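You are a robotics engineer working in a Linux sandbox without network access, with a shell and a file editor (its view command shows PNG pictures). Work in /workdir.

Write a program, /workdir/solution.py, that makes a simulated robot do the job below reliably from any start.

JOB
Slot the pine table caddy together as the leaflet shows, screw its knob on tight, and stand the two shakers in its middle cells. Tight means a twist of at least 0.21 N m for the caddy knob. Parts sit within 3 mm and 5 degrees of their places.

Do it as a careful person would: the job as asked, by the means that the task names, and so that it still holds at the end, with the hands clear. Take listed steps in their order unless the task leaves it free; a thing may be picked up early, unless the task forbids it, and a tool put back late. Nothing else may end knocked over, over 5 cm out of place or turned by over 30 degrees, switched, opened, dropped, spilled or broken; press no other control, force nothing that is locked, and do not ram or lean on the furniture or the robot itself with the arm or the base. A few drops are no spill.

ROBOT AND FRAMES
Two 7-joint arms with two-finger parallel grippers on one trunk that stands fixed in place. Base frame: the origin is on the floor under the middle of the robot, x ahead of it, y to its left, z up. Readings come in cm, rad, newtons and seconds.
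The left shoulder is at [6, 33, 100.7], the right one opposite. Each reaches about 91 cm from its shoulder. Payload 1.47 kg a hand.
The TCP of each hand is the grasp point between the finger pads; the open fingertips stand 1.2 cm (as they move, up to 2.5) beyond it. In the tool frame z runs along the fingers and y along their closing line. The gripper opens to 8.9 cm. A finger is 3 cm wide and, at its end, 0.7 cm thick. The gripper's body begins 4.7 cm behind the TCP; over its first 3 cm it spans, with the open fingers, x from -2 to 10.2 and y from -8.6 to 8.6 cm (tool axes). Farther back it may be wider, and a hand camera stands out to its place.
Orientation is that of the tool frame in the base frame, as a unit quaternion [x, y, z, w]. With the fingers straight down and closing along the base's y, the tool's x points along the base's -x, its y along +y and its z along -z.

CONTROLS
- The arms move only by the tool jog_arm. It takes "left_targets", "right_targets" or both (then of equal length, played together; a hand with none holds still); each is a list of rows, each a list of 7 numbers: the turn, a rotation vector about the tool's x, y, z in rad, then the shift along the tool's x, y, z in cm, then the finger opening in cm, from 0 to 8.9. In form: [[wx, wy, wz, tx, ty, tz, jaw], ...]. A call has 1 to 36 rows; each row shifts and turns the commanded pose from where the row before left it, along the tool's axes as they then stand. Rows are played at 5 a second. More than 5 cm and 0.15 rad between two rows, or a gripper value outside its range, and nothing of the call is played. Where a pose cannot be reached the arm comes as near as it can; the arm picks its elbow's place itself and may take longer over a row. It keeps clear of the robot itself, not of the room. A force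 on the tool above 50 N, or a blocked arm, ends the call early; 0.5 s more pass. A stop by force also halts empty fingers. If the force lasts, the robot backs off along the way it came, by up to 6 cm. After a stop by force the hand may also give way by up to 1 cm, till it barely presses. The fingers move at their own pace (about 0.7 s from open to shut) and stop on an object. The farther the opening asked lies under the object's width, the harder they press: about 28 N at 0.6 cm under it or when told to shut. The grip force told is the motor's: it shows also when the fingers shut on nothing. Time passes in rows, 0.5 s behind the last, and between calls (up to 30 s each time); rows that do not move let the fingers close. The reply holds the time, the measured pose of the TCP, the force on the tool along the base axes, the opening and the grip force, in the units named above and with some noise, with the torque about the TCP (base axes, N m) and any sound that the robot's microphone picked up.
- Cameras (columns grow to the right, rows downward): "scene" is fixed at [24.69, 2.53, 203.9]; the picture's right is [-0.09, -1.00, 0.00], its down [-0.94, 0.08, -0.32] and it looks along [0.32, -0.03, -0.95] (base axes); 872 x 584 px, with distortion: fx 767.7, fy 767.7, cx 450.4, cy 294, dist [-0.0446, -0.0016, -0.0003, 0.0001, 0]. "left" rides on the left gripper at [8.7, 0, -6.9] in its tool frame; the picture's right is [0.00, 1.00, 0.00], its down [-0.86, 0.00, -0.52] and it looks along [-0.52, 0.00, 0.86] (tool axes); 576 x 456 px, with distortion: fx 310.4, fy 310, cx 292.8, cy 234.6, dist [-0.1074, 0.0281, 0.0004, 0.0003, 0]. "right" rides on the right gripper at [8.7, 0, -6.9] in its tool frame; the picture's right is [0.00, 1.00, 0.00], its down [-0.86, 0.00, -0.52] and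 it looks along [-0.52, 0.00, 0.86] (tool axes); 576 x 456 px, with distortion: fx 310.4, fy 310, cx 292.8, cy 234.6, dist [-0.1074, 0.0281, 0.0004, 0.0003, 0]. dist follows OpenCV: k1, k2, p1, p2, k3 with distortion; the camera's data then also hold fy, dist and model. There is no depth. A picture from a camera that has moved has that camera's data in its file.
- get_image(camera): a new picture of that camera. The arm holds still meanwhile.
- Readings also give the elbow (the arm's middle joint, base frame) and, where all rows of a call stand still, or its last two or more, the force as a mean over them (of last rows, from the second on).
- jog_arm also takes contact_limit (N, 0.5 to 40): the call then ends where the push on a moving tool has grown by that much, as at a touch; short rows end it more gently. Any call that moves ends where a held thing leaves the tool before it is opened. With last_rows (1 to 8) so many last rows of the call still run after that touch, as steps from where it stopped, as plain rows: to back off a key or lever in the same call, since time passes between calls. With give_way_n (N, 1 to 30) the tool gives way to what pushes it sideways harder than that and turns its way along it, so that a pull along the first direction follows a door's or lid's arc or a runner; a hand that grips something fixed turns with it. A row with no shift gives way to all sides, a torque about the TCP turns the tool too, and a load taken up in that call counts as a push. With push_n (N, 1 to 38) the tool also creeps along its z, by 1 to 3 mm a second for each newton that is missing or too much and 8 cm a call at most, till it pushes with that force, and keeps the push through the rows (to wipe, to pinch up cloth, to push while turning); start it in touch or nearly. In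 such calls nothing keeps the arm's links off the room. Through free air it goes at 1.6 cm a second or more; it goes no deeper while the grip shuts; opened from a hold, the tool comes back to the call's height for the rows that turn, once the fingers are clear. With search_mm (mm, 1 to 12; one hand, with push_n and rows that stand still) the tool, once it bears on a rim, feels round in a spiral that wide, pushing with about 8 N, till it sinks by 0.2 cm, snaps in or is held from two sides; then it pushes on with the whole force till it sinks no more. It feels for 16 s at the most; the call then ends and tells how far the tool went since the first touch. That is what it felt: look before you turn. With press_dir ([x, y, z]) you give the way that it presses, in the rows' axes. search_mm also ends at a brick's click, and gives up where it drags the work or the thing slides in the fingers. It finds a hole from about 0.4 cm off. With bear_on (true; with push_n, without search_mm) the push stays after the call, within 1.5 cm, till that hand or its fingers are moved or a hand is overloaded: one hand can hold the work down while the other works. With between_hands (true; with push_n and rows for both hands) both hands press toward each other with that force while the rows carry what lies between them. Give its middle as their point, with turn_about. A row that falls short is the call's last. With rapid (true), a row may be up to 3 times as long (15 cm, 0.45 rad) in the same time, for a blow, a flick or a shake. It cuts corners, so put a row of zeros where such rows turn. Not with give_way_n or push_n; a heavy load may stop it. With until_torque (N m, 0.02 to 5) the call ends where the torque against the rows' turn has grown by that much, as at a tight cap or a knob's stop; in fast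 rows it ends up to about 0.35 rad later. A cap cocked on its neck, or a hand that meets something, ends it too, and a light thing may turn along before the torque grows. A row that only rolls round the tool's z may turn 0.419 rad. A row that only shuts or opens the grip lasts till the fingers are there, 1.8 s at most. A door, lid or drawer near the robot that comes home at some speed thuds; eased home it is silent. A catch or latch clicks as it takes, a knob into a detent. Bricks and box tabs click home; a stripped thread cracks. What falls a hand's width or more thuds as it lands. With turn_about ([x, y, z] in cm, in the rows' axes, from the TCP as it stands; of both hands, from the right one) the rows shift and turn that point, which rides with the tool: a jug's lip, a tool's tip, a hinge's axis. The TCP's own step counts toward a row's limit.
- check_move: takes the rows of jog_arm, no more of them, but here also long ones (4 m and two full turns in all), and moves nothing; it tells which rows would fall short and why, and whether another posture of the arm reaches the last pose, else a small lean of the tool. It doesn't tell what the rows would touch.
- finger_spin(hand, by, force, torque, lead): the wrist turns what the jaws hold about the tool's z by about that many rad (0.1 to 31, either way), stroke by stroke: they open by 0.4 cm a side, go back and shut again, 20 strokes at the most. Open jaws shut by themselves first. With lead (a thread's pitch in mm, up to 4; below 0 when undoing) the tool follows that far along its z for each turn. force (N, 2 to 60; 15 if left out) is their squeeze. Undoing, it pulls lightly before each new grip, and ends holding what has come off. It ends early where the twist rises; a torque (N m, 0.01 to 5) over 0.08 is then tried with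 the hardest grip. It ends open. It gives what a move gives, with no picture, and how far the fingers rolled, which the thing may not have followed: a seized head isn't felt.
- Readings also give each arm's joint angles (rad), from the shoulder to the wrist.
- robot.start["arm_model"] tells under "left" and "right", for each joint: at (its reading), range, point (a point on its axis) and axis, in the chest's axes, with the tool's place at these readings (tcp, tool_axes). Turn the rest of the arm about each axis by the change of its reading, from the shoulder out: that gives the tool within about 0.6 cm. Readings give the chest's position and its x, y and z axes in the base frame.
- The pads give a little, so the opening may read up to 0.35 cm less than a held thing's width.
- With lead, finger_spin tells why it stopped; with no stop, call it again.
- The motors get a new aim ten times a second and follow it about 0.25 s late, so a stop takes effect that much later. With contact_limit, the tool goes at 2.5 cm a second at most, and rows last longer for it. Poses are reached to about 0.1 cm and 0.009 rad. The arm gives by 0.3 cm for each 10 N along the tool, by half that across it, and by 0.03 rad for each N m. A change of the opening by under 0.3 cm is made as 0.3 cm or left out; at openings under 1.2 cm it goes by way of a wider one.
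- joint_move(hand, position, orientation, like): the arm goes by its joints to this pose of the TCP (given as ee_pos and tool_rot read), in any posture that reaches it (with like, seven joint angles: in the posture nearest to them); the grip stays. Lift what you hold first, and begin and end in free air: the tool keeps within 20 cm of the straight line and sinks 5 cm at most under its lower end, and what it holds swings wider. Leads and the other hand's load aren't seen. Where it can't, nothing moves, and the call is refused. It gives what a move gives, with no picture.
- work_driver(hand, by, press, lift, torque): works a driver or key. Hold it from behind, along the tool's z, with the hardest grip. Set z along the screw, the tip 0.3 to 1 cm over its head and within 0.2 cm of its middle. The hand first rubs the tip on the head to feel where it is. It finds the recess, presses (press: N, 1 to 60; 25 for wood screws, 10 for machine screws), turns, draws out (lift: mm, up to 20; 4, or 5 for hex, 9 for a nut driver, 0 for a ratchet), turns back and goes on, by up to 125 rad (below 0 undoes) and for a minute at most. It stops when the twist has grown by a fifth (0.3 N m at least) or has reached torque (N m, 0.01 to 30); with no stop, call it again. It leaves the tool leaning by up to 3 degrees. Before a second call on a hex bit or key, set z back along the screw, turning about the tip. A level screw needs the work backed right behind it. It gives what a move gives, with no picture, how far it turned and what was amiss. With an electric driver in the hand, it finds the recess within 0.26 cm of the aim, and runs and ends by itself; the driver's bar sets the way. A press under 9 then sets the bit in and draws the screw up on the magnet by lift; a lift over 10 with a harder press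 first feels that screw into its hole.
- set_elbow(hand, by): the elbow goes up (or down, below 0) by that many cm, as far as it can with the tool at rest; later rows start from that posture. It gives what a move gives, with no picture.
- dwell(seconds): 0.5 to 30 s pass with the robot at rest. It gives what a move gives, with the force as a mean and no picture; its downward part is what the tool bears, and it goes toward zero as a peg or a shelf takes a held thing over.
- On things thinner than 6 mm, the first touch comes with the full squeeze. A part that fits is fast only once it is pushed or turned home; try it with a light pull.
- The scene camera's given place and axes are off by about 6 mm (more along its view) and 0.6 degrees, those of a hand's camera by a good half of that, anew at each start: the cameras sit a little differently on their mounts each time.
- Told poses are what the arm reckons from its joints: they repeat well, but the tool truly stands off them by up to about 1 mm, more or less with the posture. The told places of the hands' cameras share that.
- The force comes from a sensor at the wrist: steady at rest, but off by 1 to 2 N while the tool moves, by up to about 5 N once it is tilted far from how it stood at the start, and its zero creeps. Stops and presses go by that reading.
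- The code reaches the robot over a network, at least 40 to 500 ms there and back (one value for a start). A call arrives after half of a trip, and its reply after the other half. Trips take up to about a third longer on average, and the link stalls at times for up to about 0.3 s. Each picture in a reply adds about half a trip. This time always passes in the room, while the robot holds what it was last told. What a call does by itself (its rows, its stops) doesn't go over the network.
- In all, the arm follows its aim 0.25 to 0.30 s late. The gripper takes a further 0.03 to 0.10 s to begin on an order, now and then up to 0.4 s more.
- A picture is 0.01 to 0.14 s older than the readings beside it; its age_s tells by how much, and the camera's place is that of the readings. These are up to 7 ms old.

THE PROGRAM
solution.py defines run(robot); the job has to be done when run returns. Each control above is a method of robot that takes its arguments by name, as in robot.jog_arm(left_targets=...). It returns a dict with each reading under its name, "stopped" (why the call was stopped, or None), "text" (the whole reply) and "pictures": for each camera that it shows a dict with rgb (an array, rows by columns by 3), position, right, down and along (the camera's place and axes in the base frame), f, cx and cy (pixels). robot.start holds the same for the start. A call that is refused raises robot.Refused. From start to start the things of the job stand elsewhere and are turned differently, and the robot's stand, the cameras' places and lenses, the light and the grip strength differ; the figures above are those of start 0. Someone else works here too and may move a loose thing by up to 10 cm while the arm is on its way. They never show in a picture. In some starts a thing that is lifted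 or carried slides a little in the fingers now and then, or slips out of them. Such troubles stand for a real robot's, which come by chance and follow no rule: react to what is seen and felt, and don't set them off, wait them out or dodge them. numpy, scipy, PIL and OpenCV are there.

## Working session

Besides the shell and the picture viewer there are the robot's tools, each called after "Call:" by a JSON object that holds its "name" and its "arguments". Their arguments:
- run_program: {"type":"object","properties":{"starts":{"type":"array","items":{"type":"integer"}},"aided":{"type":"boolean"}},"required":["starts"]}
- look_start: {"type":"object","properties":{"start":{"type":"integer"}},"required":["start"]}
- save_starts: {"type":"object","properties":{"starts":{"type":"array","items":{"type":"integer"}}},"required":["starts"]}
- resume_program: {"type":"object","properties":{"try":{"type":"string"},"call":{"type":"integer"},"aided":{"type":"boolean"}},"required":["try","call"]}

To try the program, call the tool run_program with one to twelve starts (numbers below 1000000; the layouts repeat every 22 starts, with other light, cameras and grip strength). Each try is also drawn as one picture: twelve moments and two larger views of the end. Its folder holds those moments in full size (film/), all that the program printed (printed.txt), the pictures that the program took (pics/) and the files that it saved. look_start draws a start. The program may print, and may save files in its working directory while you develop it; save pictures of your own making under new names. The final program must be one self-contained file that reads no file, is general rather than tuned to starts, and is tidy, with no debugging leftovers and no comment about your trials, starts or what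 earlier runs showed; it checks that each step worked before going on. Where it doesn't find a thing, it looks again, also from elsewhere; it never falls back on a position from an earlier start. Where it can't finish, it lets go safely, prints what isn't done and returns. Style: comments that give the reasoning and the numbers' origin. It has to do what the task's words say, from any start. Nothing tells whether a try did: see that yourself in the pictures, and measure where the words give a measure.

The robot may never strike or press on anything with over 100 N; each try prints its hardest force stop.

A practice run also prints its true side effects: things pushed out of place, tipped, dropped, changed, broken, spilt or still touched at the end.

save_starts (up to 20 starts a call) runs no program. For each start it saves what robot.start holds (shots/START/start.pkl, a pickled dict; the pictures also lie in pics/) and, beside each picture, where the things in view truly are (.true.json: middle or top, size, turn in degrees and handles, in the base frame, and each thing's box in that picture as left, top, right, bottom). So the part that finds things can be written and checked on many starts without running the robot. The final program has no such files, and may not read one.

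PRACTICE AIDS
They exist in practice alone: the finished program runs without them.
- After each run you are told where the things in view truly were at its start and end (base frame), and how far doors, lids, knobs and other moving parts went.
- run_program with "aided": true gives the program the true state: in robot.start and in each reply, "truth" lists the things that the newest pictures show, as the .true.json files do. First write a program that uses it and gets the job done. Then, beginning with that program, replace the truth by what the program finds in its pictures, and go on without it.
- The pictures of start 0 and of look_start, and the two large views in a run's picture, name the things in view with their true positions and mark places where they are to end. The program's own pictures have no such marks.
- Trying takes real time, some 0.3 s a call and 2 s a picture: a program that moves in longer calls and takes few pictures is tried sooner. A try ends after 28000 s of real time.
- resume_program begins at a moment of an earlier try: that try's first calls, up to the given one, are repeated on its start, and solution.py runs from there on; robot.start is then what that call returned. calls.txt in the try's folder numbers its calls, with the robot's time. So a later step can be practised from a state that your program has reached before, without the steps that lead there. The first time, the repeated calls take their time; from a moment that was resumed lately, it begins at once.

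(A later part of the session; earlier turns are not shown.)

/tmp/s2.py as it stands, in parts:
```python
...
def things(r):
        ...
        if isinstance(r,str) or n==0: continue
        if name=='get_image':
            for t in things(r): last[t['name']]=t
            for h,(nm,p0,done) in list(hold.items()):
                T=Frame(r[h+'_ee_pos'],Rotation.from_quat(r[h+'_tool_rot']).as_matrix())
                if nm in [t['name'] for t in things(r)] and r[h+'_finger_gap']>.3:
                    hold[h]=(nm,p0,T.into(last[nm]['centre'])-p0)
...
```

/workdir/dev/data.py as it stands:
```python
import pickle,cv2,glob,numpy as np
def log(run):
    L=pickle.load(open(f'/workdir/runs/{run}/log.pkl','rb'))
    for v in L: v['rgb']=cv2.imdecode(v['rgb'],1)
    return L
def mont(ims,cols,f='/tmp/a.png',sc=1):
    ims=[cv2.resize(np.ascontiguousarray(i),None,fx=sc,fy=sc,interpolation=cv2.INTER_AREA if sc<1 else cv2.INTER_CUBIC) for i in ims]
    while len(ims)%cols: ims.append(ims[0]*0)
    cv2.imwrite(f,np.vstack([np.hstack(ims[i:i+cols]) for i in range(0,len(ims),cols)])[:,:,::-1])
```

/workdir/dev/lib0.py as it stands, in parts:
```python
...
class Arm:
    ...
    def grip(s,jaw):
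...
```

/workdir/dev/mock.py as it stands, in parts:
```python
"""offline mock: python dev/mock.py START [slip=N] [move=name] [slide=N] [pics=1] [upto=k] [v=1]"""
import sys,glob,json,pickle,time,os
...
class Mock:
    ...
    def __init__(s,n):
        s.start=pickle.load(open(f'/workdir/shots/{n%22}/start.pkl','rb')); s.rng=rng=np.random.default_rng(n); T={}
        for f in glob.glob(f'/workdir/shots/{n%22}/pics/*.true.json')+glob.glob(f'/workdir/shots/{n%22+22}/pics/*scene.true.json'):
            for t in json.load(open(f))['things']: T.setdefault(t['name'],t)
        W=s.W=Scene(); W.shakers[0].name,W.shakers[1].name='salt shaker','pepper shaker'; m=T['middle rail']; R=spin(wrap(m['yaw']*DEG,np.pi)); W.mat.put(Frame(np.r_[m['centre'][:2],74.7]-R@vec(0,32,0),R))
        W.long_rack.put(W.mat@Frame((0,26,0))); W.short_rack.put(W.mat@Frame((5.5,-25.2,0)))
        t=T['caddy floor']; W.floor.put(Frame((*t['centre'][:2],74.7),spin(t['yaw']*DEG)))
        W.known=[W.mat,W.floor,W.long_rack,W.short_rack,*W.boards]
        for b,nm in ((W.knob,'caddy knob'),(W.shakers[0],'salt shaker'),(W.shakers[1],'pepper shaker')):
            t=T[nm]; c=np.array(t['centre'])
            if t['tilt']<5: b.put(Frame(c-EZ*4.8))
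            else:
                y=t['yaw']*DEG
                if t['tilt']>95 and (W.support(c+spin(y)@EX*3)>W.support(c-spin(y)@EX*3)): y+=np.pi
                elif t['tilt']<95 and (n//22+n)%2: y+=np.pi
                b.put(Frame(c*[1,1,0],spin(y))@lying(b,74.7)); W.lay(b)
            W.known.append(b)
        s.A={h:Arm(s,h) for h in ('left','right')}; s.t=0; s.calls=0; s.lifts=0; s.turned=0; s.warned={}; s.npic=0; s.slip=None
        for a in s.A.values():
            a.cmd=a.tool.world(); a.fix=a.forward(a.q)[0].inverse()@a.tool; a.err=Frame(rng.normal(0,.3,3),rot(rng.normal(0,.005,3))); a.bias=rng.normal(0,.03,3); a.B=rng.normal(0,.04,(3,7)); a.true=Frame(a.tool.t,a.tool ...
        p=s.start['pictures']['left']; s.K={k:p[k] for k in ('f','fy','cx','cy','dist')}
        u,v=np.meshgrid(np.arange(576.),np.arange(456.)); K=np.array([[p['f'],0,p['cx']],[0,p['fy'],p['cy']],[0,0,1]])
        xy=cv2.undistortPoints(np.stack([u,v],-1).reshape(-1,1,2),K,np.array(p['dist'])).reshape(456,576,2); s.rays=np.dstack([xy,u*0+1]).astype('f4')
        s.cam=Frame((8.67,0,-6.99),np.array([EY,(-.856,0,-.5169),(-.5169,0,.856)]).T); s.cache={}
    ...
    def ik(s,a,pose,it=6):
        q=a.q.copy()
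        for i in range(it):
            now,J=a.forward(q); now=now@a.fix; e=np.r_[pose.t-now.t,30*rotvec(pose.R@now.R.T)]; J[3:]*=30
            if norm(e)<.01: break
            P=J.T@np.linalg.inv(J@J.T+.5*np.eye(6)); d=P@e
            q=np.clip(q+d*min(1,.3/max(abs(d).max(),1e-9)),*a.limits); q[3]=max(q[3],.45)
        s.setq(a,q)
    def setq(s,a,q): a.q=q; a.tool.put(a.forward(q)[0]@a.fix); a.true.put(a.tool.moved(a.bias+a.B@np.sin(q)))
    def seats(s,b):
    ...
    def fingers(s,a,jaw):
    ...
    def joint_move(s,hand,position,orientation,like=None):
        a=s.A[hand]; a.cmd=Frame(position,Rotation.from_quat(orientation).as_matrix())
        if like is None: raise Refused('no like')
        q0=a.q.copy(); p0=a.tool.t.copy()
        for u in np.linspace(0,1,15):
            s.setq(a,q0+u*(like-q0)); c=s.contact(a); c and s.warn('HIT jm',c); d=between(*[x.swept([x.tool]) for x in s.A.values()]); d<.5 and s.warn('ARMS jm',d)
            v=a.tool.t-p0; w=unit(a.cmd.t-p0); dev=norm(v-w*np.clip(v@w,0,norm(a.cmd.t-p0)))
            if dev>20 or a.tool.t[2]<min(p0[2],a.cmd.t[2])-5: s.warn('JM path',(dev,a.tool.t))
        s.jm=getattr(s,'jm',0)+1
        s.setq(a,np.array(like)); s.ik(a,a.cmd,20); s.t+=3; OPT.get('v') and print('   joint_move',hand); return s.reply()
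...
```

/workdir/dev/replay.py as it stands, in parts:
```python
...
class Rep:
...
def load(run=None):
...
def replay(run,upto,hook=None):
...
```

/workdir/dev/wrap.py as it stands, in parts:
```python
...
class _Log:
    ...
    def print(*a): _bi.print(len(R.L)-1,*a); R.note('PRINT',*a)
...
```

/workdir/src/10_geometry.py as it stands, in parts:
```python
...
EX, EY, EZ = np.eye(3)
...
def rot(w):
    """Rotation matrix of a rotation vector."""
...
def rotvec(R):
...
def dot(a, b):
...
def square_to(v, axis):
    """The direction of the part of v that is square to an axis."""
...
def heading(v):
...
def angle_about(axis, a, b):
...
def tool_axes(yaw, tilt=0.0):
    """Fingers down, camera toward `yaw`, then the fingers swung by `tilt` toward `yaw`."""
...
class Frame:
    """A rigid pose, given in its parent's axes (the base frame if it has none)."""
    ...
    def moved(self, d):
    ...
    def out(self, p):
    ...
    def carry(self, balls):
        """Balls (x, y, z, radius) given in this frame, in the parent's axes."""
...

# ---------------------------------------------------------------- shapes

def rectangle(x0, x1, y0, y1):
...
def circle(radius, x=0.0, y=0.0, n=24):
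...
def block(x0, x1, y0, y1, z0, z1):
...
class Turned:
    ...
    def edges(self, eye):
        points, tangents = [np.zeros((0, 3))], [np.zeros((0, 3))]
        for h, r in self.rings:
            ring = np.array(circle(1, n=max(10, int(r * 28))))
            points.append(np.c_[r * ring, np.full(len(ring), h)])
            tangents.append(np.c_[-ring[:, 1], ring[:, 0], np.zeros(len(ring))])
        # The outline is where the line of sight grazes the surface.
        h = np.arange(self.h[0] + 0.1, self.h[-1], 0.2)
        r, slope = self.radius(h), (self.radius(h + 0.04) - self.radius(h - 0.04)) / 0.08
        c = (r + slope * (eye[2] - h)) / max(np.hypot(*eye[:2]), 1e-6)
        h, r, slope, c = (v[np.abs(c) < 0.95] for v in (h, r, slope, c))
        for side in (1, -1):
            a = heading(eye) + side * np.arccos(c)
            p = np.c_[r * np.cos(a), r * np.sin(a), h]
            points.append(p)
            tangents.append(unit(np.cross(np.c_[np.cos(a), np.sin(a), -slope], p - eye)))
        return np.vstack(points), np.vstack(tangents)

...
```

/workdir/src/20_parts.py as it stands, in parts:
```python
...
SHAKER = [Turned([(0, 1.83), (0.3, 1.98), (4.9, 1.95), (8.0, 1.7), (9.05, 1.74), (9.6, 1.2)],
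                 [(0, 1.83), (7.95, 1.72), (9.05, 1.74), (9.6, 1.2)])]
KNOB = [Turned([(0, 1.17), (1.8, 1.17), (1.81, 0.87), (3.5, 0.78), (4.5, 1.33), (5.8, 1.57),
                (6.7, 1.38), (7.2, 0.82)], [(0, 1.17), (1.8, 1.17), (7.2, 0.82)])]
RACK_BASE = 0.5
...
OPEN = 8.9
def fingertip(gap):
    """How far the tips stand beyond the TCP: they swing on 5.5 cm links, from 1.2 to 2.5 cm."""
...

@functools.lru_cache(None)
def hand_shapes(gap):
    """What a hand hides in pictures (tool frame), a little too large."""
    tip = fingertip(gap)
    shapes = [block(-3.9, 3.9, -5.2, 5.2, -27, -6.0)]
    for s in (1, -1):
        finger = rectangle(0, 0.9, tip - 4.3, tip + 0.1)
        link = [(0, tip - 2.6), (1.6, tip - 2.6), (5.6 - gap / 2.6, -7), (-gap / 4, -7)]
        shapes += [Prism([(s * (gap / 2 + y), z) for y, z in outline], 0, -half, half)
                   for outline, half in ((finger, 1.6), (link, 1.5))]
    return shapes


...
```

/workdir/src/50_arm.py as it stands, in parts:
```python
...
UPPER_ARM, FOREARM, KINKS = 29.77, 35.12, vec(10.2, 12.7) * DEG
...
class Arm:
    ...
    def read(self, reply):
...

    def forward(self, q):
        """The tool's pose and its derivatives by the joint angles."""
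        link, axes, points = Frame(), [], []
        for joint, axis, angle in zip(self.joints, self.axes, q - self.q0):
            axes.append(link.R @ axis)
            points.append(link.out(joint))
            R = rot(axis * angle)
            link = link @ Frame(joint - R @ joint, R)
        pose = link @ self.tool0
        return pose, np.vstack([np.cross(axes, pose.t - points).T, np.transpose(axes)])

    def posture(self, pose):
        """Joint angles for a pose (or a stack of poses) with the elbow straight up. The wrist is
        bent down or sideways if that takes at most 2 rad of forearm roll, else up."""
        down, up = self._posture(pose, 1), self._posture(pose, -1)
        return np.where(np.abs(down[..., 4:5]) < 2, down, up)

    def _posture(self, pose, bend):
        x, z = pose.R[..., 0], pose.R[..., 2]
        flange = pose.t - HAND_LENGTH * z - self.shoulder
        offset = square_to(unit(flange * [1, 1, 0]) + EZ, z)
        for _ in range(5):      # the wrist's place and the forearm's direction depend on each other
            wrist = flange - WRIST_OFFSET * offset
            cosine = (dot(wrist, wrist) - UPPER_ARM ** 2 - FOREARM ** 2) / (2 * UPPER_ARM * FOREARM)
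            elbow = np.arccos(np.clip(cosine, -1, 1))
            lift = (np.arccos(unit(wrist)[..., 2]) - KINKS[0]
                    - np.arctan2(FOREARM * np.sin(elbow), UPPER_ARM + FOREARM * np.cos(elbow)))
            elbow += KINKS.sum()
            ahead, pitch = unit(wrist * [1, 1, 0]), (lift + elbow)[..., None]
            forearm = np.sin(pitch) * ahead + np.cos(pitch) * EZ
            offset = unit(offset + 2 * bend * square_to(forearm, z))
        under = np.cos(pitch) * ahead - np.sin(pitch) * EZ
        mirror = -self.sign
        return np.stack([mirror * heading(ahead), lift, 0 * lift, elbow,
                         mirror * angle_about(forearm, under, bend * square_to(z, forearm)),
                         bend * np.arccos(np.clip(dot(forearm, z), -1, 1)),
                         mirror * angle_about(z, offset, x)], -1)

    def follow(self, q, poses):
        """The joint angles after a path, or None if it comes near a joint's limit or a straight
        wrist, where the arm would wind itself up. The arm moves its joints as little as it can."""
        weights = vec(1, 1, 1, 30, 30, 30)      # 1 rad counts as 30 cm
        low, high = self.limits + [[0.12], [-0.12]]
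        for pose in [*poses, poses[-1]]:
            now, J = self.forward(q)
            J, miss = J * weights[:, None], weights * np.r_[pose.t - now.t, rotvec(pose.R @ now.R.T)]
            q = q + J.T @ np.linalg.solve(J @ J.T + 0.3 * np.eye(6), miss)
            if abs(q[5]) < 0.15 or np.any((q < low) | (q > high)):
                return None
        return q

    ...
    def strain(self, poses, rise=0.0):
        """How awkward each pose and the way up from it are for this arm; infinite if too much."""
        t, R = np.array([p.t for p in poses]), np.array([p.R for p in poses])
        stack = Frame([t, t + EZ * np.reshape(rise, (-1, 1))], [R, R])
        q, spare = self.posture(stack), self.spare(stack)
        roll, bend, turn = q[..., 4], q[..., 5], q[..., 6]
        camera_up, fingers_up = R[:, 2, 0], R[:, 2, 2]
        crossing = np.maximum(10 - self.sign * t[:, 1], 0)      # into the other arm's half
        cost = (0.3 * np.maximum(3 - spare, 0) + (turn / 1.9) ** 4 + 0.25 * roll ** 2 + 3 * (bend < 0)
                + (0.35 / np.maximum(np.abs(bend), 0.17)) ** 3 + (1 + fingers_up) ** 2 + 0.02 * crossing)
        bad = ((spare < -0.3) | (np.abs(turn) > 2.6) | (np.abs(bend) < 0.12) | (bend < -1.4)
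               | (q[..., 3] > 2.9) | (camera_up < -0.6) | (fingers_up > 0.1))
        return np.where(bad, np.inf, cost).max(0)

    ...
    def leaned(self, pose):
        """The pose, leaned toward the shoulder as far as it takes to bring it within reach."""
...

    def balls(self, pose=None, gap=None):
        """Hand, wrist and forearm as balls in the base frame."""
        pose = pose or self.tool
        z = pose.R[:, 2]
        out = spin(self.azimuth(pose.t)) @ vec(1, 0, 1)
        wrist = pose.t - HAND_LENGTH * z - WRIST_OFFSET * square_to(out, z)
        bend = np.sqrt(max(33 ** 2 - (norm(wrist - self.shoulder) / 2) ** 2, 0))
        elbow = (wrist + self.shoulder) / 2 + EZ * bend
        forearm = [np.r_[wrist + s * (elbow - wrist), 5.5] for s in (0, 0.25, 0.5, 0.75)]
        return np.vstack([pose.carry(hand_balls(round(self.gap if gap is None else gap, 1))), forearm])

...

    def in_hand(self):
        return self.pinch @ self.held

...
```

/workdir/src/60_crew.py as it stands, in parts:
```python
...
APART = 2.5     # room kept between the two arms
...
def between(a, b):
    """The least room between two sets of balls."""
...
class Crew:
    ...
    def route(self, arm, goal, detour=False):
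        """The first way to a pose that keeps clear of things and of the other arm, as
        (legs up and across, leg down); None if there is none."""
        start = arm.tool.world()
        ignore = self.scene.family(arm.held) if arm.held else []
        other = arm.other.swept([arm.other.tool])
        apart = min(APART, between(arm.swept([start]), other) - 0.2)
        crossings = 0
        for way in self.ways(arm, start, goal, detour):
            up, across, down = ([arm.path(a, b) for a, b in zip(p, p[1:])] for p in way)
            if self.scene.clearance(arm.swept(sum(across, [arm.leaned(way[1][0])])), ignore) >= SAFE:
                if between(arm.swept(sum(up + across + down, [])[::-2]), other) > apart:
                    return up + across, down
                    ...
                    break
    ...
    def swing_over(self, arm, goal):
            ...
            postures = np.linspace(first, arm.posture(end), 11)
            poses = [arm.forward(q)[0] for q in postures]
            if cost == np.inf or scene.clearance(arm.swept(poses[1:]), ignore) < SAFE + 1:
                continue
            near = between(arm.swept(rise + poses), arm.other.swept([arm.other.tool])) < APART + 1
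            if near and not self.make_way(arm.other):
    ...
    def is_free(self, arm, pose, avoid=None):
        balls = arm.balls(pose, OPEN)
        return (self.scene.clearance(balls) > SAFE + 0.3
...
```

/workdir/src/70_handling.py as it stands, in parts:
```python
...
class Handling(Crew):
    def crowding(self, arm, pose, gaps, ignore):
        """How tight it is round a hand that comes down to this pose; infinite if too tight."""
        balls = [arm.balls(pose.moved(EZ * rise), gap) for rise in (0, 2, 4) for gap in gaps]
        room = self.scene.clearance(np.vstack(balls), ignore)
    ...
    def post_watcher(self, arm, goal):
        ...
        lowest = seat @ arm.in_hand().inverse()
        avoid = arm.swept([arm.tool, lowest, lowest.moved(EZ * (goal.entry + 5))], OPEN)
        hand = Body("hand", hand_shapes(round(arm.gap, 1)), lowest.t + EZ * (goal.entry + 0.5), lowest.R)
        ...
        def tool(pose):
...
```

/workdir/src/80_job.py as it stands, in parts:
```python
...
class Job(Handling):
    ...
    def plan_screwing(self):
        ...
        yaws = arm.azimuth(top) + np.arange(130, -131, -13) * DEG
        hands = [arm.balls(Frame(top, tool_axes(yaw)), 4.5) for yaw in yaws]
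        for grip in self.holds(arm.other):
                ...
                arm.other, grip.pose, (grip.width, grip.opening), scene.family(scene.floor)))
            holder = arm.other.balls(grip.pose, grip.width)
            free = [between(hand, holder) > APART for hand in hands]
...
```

```bash
cd /workdir; python - <<'E'
s=open('/tmp/s2.py').read()
s=s.replace("T=Frame(r[h+'_ee_pos'],Rotation.from_quat(r[h+'_tool_rot']).as_matrix())\n                if nm in [t['name'] for t in things(r)] and r[h+'_finger_gap']>.3:","T=Frame(pr[h+'_ee_pos'],Rotation.from_quat(pr[h+'_tool_rot']).as_matrix())\n                if nm in [t['name'] for t in things(r)] and pr[h+'_finger_gap']>.3:")
s=s.replace("        if name=='get_image':\n","        if name!='get_image': pr=r\n        if name=='get_image':\n")
open('/tmp/s2.py','w').write(s)
E
python /tmp/s2.py
```

```text
start0 knob:0.1 floo:0.3
start1 floo:0.0 midd:27.5 side:0.1 salt:13.4 cros:13.2 cros:13.1 cros:0.1 midd:0.1
start12 salt:0.1 floo:0.0 side:20.7 side:0.0 cros:14.0 cros:14.3 cros:14.4 cros:0.0
start7 floo:0.0 midd:30.1 side:0.0 cros:14.6 cros:14.1 cros:14.0 cros:0.0 midd:0.1 knob:0.2
start23 floo:0.1 midd:27.5 side:0.1 salt:13.0 cros:12.5 cros:12.8 cros:0.1 midd:0.0 knob:0.1 cros:0.0 salt:0.0 salt:0.0 pepp:0.1 pepp:0.1
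start25 salt:0.1 floo:0.0 side:15.4 side:0.1 cross boa:OUT cros:15.8 cros:14.1 cros:14.3 cros:0.1 midd:0.7 caddy kno:OUT knob:0.0 cros:0.0 pepp:0.1 salt:0.0
start27 salt:0.2 pepp:0.0 floo:0.1 midd:34.0 side:0.1 cros:13.9 cros:14.1 cros:14.1 cros:0.0 midd:0.1 knob:0.1
start29 floo:0.1 midd:31.1 side:0.1 cros:14.3 cros:14.7 cros:14.3 cros:0.0 midd:0.1
start32 salt:0.1 knob:0.1 floo:0.1 midd:33.4 side:0.1 cros:14.1 cros:14.3 cros:14.4 cros:0.1 midd:0.1 knob:0.1
start34 salt:0.0 floo:0.1 side:20.7 side:0.0 cros:14.0 cros:14.0 cros:13.9 cros:0.0 midd:0.1 knob:0.1 cros:0.0 salt:0.0 pepp:0.1
start36 floo:0.0 side:20.6 side rail:OUT
start39 salt:0.1 caddy kno:OUT knob:0.1 floo:0.0 side:21.6 side:0.1 cros:13.9 cros:13.8 cros:14.1 cros:0.1 midd:0.1 knob:0.1 cros:0.0 salt:0.1 pepp:0.0
start40 floo:0.1 side:20.4 side:0.0 cros:0.0 knob:14.2 salt:14.1 salt:14.2 midd:0.0 knob:0.1 side:0.0 pepp:0.1 salt:0.1
start43 salt:0.1 floo:0.1 side:21.5 side:0.1 cros:14.1 cros:14.0 cros:14.1 cros:0.0 midd:0.1 knob:0.0 cros:0.0 pepp:0.1 salt:0.1
```

```bash
cd /workdir
cat runs/017_start32/printed.txt | cut -c1-200; cat > /tmp/s3.py <<'E'
exec(open('/workdir/dev/replay.py').read()); load()
R=Rep('017_start32',9999); job=Job(R); l,r=job.arms
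for n,(name,k,x) in enumerate(R.L):
    if isinstance(x,dict) and 'other arm' in (x.get('text') or '') and name=='jog_arm':
        l.read(x); r.read(x); print(n,x['stopped'],[t for t in x['text'].split('\n') if 'other arm' in t][0][:200])
        print(' ',l.tool.t,l.tool.R[:,2],x['left_elbow'],l.q,'\n ',r.tool.t,r.tool.R[:,2],x['right_elbow'],r.q)
        a,b=l.balls(),r.balls(); D=cdist(a[:,:3],b[:,:3])-a[:,3:]-b[:,3]; i,j=np.unravel_index(D.argmin(),D.shape); print('  model',D.min(),a[i],b[j],i,j,len(a))
        print('  forearm balls',a[-4:,:3].ravel(),b[-4:,:3].ravel())
        for A in (l,r):
            link=Frame(); P=[]
            for joint,axis,angle in zip(A.joints,A.axes,A.q-A.q0):
                P.append(link.out(joint)); Rr=rot(axis*angle); link=link@Frame(joint-Rr@joint,Rr)
            print('  joints',np.array(P[3:]).ravel())
E
python /tmp/s3.py
```

```text
227 put the knob on the post: the right hand didn't arrive: it fell short
235 put the knob on the post: the right hand didn't arrive: it fell short
244 put the knob on the post: the right hand didn't arrive: it fell short
252 put the knob on the post: the right hand didn't arrive: it fell short
261 put the knob on the post: the right hand didn't arrive: it fell short
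268 Not done: put the knob on the post; screw the knob tight; stand shaker 1 in its cell; stand shaker 2 in its cell
time 567.3 calls 269
227 None right hand out of reach, approached as far as the arm can: row 12 (row 12: the arm would meet the other arm; short by 0.7 cm and 0.0 rad)
  [61.56 12.07 93.23] [ 0.27  0.93 -0.26] [16.31, 5.9, 107.5] [ 1.38  1.27 -1.18  1.28 -0.18  1.44  1.81] 
  [ 48.48 -16.19 109.7 ] [ 0.55 -0.21 -0.81] [0.51, -35.4, 129.9] [ 0.48 -0.38  0.08  2.22 -0.56  0.97  1.17]
  model 6.516297478519309 [55.41 -8.76 99.1   4.3 ] [ 49.71 -11.5  108.34   0.38] 8 37 67
  forearm balls [ 49.14 -10.55  94.63  43.74  -5.11  98.35  38.35   0.34 102.08  32.96   5.78 105.8 ] [ 28.63 -12.71 125.88  25.8  -15.25 129.35  22.97 -17.79 132.81  20.14 -20.32 136.28]
  joints [ 16.3    5.9  107.51  47.88  -8.23 101.49  47.88  -8.23 101.49  57.47  -1.77  97.2 ]
  joints [  0.49 -35.41 129.88  30.26 -16.85 128.02  30.26 -16.85 128.02  40.27 -13.15 121.87]
235 None right hand out of reach, approached as far as the arm can: row 12 (row 12: the arm would meet the other arm; short by 0.7 cm and 0.0 rad)
  [61.56 12.01 93.05] [ 0.27  0.93 -0.25] [16.59, 6.08, 107.7] [ 1.36  1.26 -1.15  1.27 -0.21  1.45  1.83] 
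  [ 48.07 -16.25 109.95] [ 0.55 -0.2  -0.81] [-2.59, -30.81, 129.09] [ 0.02 -0.45  0.46  2.25 -0.33  0.9   0.99]
  model 7.241604915589795 [55.48 -8.88 98.78  4.3 ] [ 49.29 -11.55 108.61   0.38] 8 37 67
  forearm balls [ 49.23 -10.67  94.28  43.82  -5.21  97.98  38.42   0.25 101.69  33.01   5.7  105.4 ] [ 28.23 -12.9  126.17  25.45 -15.41 129.61  22.67 -17.93 133.06  19.89 -20.44 136.5 ]
  joints [ 16.56   6.05 107.68  47.9   -8.42 101.27  47.9   -8.42 101.27  57.45  -1.97  96.88]
  joints [ -2.63 -30.85 129.13  29.2  -16.09 127.58  29.2  -16.09 127.58  39.88 -13.24 122.12]
244 None right hand out of reach, approached as far as the arm can: row 12 (row 12: the arm would meet the other arm; short by 0.7 cm and 0.0 rad)
  [61.1  12.07 93.3 ] [ 0.28  0.92 -0.26] [16.29, 6.5, 109.6] [ 1.36  1.18 -1.07  1.31 -0.3   1.44  1.88] 
  [ 48.35 -16.29 109.86] [ 0.55 -0.2  -0.81] [-0.6, -34.11, 129.7] [ 0.33 -0.4   0.21  2.23 -0.49  0.94  1.11]
  model 6.351373864149352 [54.77 -8.69 99.24  4.3 ] [ 49.58 -11.59 108.53   0.38] 8 37 67
  forearm balls [ 48.47 -10.43  94.78  43.16  -5.    98.66  37.85   0.43 102.54  32.54   5.85 106.42] [ 28.48 -12.96 126.04  25.67 -15.46 129.5   22.86 -17.97 132.96  20.05 -20.48 136.41]
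  joints [ 16.33   6.53 109.61  47.38  -8.04 102.09  47.38  -8.04 102.09  56.86  -1.79  97.29]
  joints [ -0.58 -34.08 129.73  29.95 -16.8  127.97  29.95 -16.8  127.97  40.19 -13.34 122.05]
252 None right hand out of reach, approached as far as the arm can: row 12 (row 12: the arm would meet the other arm; short by 1.0 cm and 0.017 rad)
  [61.26 12.03 93.26] [ 0.27  0.93 -0.26] [16.71, 6.49, 109.22] [ 1.35  1.19 -1.07  1.29 -0.29  1.45  1.89] 
  [ 48.06 -16.55 109.69] [ 0.54 -0.2  -0.82] [-3.59, -29.0, 128.59] [-0.12 -0.49  0.56  2.26 -0.22  0.87  0.91]
  model 6.7402297112209215 [55.08 -8.83 99.01  4.3 ] [ 49.27 -11.84 108.37   0.38] 8 37 67
  forearm balls [ 48.82 -10.59  94.51  43.46  -5.14  98.31  38.11   0.31 102.11  32.76   5.76 105.91] [ 28.28 -13.29 125.99  25.49 -15.75 129.49  22.71 -18.22 132.98  19.92 -20.68 136.47]
  joints [ 16.63   6.51 109.18  47.63  -8.28 101.85  47.63  -8.28 101.85  57.09  -1.94  97.13]
  joints [ -3.59 -29.04 128.62  29.01 -16.06 127.13  29.01 -16.06 127.13  39.92 -13.67 121.92]
261 None right hand out of reach, approached as far as the arm can: row 12 (row 12: the arm would meet the other arm; short by 0.8 cm and 0.017 rad)
  [61.12 12.11 93.22] [ 0.28  0.92 -0.26] [16.7, 6.81, 109.99] [ 1.34  1.16 -1.04  1.31 -0.34  1.45  1.9 ] 
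  [ 48.32 -16.39 109.77] [ 0.55 -0.2  -0.81] [-0.38, -34.61, 129.7] [ 0.38 -0.4   0.17  2.24 -0.52  0.95  1.14]
  model 6.474764039410811 [54.82 -8.68 99.07  4.3 ] [ 49.56 -11.7  108.44   0.38] 8 37 67
  forearm balls [ 48.53 -10.42  94.59  43.22  -4.99  98.48  37.9    0.43 102.36  32.58   5.86 106.25] [ 28.39 -12.97 125.86  25.59 -15.47 129.36  22.79 -17.98 132.85  19.99 -20.48 136.35]
  joints [ 16.66   6.8  110.    47.51  -8.01 102.1   47.51  -8.01 102.1   56.92  -1.75  97.18]
  joints [ -0.4  -34.6  129.75  29.88 -16.91 127.87  29.88 -16.91 127.87  40.06 -13.34 121.89]
```

```bash
cd /workdir; cp -r src /tmp/src_017; python - <<'E'
import re
def sub(f,a,b,n=1):
    s=open(f).read(); assert s.count(a)>=1,(f,a); assert n!=1 or s.count(a)==1,(f,a,s.count(a)); open(f,'w').write(s.replace(a,b))
G,P,V,S,A,C,H,J=['src/'+x for x in ('10_geometry.py','20_parts.py','30_vision.py','40_scene.py','50_arm.py','60_crew.py','70_handling.py','80_job.py')]
# --- silhouettes at kinks
sub(G,'''        points, tangents = [np.zeros((0, 3))], [np.zeros((0, 3))]
        for h, r in self.rings:
            ring = np.array(circle(1, n=max(10, int(r * 28))))
            points.append(np.c_[r * ring, np.full(len(ring), h)])
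            tangents.append(np.c_[-ring[:, 1], ring[:, 0], np.zeros(len(ring))])
        # The outline is where the line of sight grazes the surface.
''','''        points, tangents = [np.zeros((0, 3))], [np.zeros((0, 3))]
        slopes = np.diff(self.r) / np.diff(self.h)
        bends = [(h, r, below, above) for h, r, below, above
                 in zip(self.h[1:], self.r[1:], slopes, slopes[1:]) if below > above + 0.1]
        for h, r, *sides in [*self.rings, *(b for b in bends if b[:2] not in self.rings)]:
            ring = np.array(circle(1, n=max(10, int(r * 28))))
            if sides:   # a bend shows as an outline where one of its sides faces away
                below, above = (ring @ eye[:2] > r + slope * (eye[2] - h) for slope in sides)
                ring = ring[below != above]
            points.append(np.c_[r * ring, np.full(len(ring), h)])
            tangents.append(np.c_[-ring[:, 1], ring[:, 0], np.zeros(len(ring))])
        # Between the bends, the outline is where the line of sight grazes the surface.
''')
sub(G,'''# ---------------------------------------------------------------- shapes
''','''def stack(poses):
    """Many poses as one Frame of arrays, for reckoning with all of them at once."""
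    return Frame([p.t for p in poses], [p.R for p in poses])


# ---------------------------------------------------------------- shapes
''')
sub(P,"[(0, 1.83), (7.95, 1.72), (9.05, 1.74), (9.6, 1.2)])]","[(0, 1.83), (7.95, 1.72), (9.05, 1.74), (9.6, 1.2)])]")
sub(P,"(6.7, 1.38), (7.2, 0.82)], [(0, 1.17), (1.8, 1.17), (7.2, 0.82)])]","(6.7, 1.38), (7.2, 0.87)], [(0, 1.17), (1.8, 1.17), (7.2, 0.87)])]")
# --- hand model
sub(P,"    shapes = [block(-3.9, 3.9, -5.2, 5.2, -27, -6.0)]","    shapes = [block(-3.9, 3.9, -5.2, 5.2, -27, -6.0), block(-2.2, 3.3, -4.3, 4.3, -6, -4.3)]")
sub(P,'''@functools.lru_cache(None)
def hand_balls(gap):
    """A hand as balls (x, y, z, radius) in its tool frame: palm, housing, camera and fingers."""
    tip = fingertip(gap)
    balls = [(0, y, -6.7, 2.0) for y in (-2, 0, 2)] + [(0, y, -9, 2.0) for y in (-3.3, 3.3)]
    balls += [(0, 0, z, 4.3) for z in (-12, -15.5, -19, -22.5)]
    balls += [(9.4, 0, -8.1, 2.4), (6.5, 0, -11, 1.8)]
''','''# A hand without its fingers, as balls (x, y, z, radius) in its tool frame.
PALM = np.array([*((x, y, -5.7, 1.0) for x in (-1, 2) for y in (-3, -1, 1, 3)),      # front face
                 *((0, y, -6.7, 2.0) for y in (-2, 0, 2)),
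                 *((0.3, y, -9, 2.6) for y in (-3.3, 3.3)),
                 *((0, 0, z, 4.3) for z in (-12, -15.5, -19, -22.5)),                # housing
                 *((-4.4, y, z, 1.9) for y in (-1.2, 1.2) for z in (-9.5, -12.5)),   # its side box
                 (9.4, 0, -8.1, 2.4), (6.5, 0, -11, 1.8)])                           # camera


@functools.lru_cache(None)
def hand_balls(gap):
    """The whole hand as balls: palm, fingers and their links."""
    tip, balls = fingertip(gap), list(PALM)
''')
# --- arm model
sub(A,'''    def forward(self, q):
        """The tool's pose and its derivatives by the joint angles."""
        link, axes, points = Frame(), [], []
''','''    def links(self, q):
        """The tool's pose, and each joint's axis and place."""
        link, axes, points = Frame(), [], []
''')
sub(A,'''        pose = link @ self.tool0
        return pose, np.vstack([np.cross(axes, pose.t - points).T, np.transpose(axes)])

    def posture(self, pose):
        """Joint angles for a pose (or a stack of poses) with the elbow straight up. The wrist is
        bent down or sideways if that takes at most 2 rad of forearm roll, else up."""
        down, up = self._posture(pose, 1), self._posture(pose, -1)
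        return np.where(np.abs(down[..., 4:5]) < 2, down, up)

    def _posture(self, pose, bend):
''','''        return link @ self.tool0, np.array(axes), np.array(points)

    def solve(self, pose):
        """Joint angles, elbow and wrist for a pose (or a stack), with the elbow straight up. The
        wrist is bent down or sideways if that takes at most 2 rad of forearm roll, else up."""
        down, up = self._solve(pose, 1), self._solve(pose, -1)
        return [np.where(np.abs(down[0][..., 4:5]) < 2, a, b) for a, b in zip(down, up)]

    def posture(self, pose):
        return self.solve(pose)[0]

    def _solve(self, pose, bend):
''')
sub(A,'''        return np.stack([mirror * heading(ahead), lift, 0 * lift, elbow,
                         mirror * angle_about(forearm, under, bend * square_to(z, forearm)),
                         bend * np.arccos(np.clip(dot(forearm, z), -1, 1)),
                         mirror * angle_about(z, offset, x)], -1)
''','''        q = np.stack([mirror * heading(ahead), lift, 0 * lift, elbow,
                      mirror * angle_about(forearm, under, bend * square_to(z, forearm)),
                      bend * np.arccos(np.clip(dot(forearm, z), -1, 1)),
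                      mirror * angle_about(z, offset, x)], -1)
        upper = lift[..., None] + KINKS[0]
        return (q, self.shoulder + UPPER_ARM * (np.sin(upper) * ahead + np.cos(upper) * EZ),
                self.shoulder + wrist)
''')
sub(A,'''            now, J = self.forward(q)
            J, miss = J * weights[:, None], weights * np.r_[pose.t - now.t, rotvec(pose.R @ now.R.T)]
''','''            now, axes, points = self.links(q)
            J = (np.c_[np.cross(axes, now.t - points), axes] * weights).T
            miss = weights * np.r_[pose.t - now.t, rotvec(pose.R @ now.R.T)]
''')
sub(A,'''        t, R = np.array([p.t for p in poses]), np.array([p.R for p in poses])
        stack = Frame([t, t + EZ * np.reshape(rise, (-1, 1))], [R, R])
        q, spare = self.posture(stack), self.spare(stack)
        roll, bend, turn = q[..., 4], q[..., 5], q[..., 6]
        camera_up, fingers_up = R[:, 2, 0], R[:, 2, 2]
        crossing = np.maximum(10 - self.sign * t[:, 1], 0)      # into the other arm's half
        cost = (0.3 * np.maximum(3 - spare, 0) + (turn / 1.9) ** 4 + 0.25 * roll ** 2 + 3 * (bend < 0)
                + (0.35 / np.maximum(np.abs(bend), 0.17)) ** 3 + (1 + fingers_up) ** 2 + 0.02 * crossing)
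''','''        low = poses if isinstance(poses, Frame) else stack(poses)
        both = stack([low, low.moved(EZ * np.reshape(rise, (-1, 1)))])
        (q, _, wrist), spare = self.solve(both), self.spare(both)
        roll, bend, turn = q[..., 4], q[..., 5], q[..., 6]
        camera_up, fingers_up = low.R[:, 2, 0], low.R[:, 2, 2]
        # How far hand and wrist reach toward the other arm's half of the table.
        crossing = (0.02 * np.maximum(10 - self.sign * low.t[:, 1], 0)
                    + 0.08 * np.maximum(5 - self.sign * wrist[..., 1], 0))
        cost = (0.3 * np.maximum(3 - spare, 0) + (turn / 1.9) ** 4 + 0.25 * roll ** 2 + 3 * (bend < 0)
                + (0.35 / np.maximum(np.abs(bend), 0.17)) ** 3 + (1 + fingers_up) ** 2 + crossing)
''')
s=open(A).read(); i=s.index('    def balls(self, pose=None'); j=s.index('    def in_hand(self)')
s=s[:i]+'''    def balls(self, *poses, gap=None):
        """Hand, wrist and forearm as balls in the base frame: at these poses, or as they are."""
        hand = hand_balls(round(self.gap if gap is None else gap, 1))
        elbows, wrists = self.solve(stack(poses))[1:] if poses else self.links(self.q)[2][3:5, None]
        forearm = [np.c_[wrists + s * (elbows - wrists), np.full(len(wrists), radius)]
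                   for s, radius in ((0, 6.5), (0.25, 5.5), (0.5, 5.5), (0.75, 5.5))]
        return np.vstack([pose.carry(hand) for pose in poses or [self.tool]] + forearm)

    def load(self, *poses):
        """The held thing as balls: with the tool at these poses, or as it is."""
        if not self.held:
            return np.zeros((0, 4))
        return np.vstack([(p @ self.in_hand()).carry(self.held.balls) for p in poses or [self.tool]])

    def swept(self, *poses, gap=None):
        return np.vstack([self.balls(*poses, gap=gap), self.load(*poses)])

'''+s[j:]
open(A,'w').write(s)
sub(C,"other = arm.other.swept([arm.other.tool])\n        apart = min(APART, between(arm.swept([start]), other) - 0.2)","other = arm.other.swept()\n        apart = min(APART, between(arm.swept(start), other) - 0.2)")
sub(C,"arm.swept(sum(across, [arm.leaned(way[1][0])]))","arm.swept(*sum(across, [arm.leaned(way[1][0])]))")
sub(C,"arm.swept(sum(up + across + down, [])[::-2])","arm.swept(*sum(up + across + down, [])[::-2])")
sub(C,"poses = [arm.forward(q)[0] for q in postures]","poses = [arm.links(q)[0] for q in postures]")
sub(C,"arm.swept(poses[1:])","arm.swept(*poses[1:])")
sub(C,"between(arm.swept(rise + poses), arm.other.swept([arm.other.tool]))","between(arm.swept(*rise, *poses), arm.other.swept())")
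sub(C,"arm.balls(pose, OPEN)","arm.balls(pose, gap=OPEN)")
sub(H,"balls = [arm.balls(pose.moved(EZ * rise), gap) for rise in (0, 2, 4) for gap in gaps]","balls = [arm.balls(*(pose.moved(EZ * rise) for rise in (0, 2, 4)), gap=gap) for gap in gaps]")
sub(H,"arm.swept([arm.tool, lowest, lowest.moved(EZ * (goal.entry + 5))], OPEN)","np.vstack([arm.swept(), arm.swept(lowest, lowest.moved(EZ * (goal.entry + 5)), gap=OPEN)])")
sub(J,"arm.balls(Frame(top, tool_axes(yaw)), 4.5)","arm.balls(Frame(top, tool_axes(yaw)), gap=4.5)")
sub(J,"arm.other.balls(grip.pose, grip.width)","arm.other.balls(grip.pose, gap=grip.width)")
M='dev/mock.py'
sub(M,"a.forward(a.q)[0]","a.links(a.q)[0]"); sub(M,"a.forward(q)[0]","a.links(q)[0]")
sub(M,"now,J=a.forward(q); now=now@a.fix;","now,ax,pt=a.links(q); J=np.c_[np.cross(ax,now.t-pt),ax].T; now=now@a.fix;")
sub(M,"x.swept([x.tool])","x.balls()")
open('dev/ed.py','w').write('''def sub(f,a,b,n=1):
    s=open(f).read(); assert s.count(a)>=1,('missing',f,a); assert n!=1 or s.count(a)==1,('many',f,a,s.count(a)); open(f,'w').write(s.replace(a,b))
def cut(f,a,b,new):
    s=open(f).read(); assert s.count(a)==1,('cut',f,a,s.count(a)); i=s.index(a); j=s.index(b,i+1) if b else len(s); open(f,'w').write(s[:i]+new+s[j:])
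G,P,V,S,A,C,H,J=['/workdir/src/'+x for x in ('10_geometry.py','20_parts.py','30_vision.py','40_scene.py','50_arm.py','60_crew.py','70_handling.py','80_job.py')]; M='/workdir/dev/mock.py'
''')
E
dev/batch.sh a "10 7"; tail -2 /tmp/mock/a_10.txt
```

```text
10 END torque 0.32 t 609 jm 8 in caddy 10 [array([ 0.02, -3.56,  1.4 ]), array([0.  , 3.54, 1.4 ])]
7 END torque 0.31 t 651 jm 11 in caddy 10 [array([-0.01, -3.54,  1.4 ]), array([-0.01,  3.55,  1.4 ])]
10 stand shaker 2 in its cell OK t 602 calls 330 pics 93 cpu 69 
10 END torque 0.32 t 609 jm 8 in caddy 10 [array([ 0.02, -3.56,  1.4 ]), array([0.  , 3.54, 1.4 ])]
```

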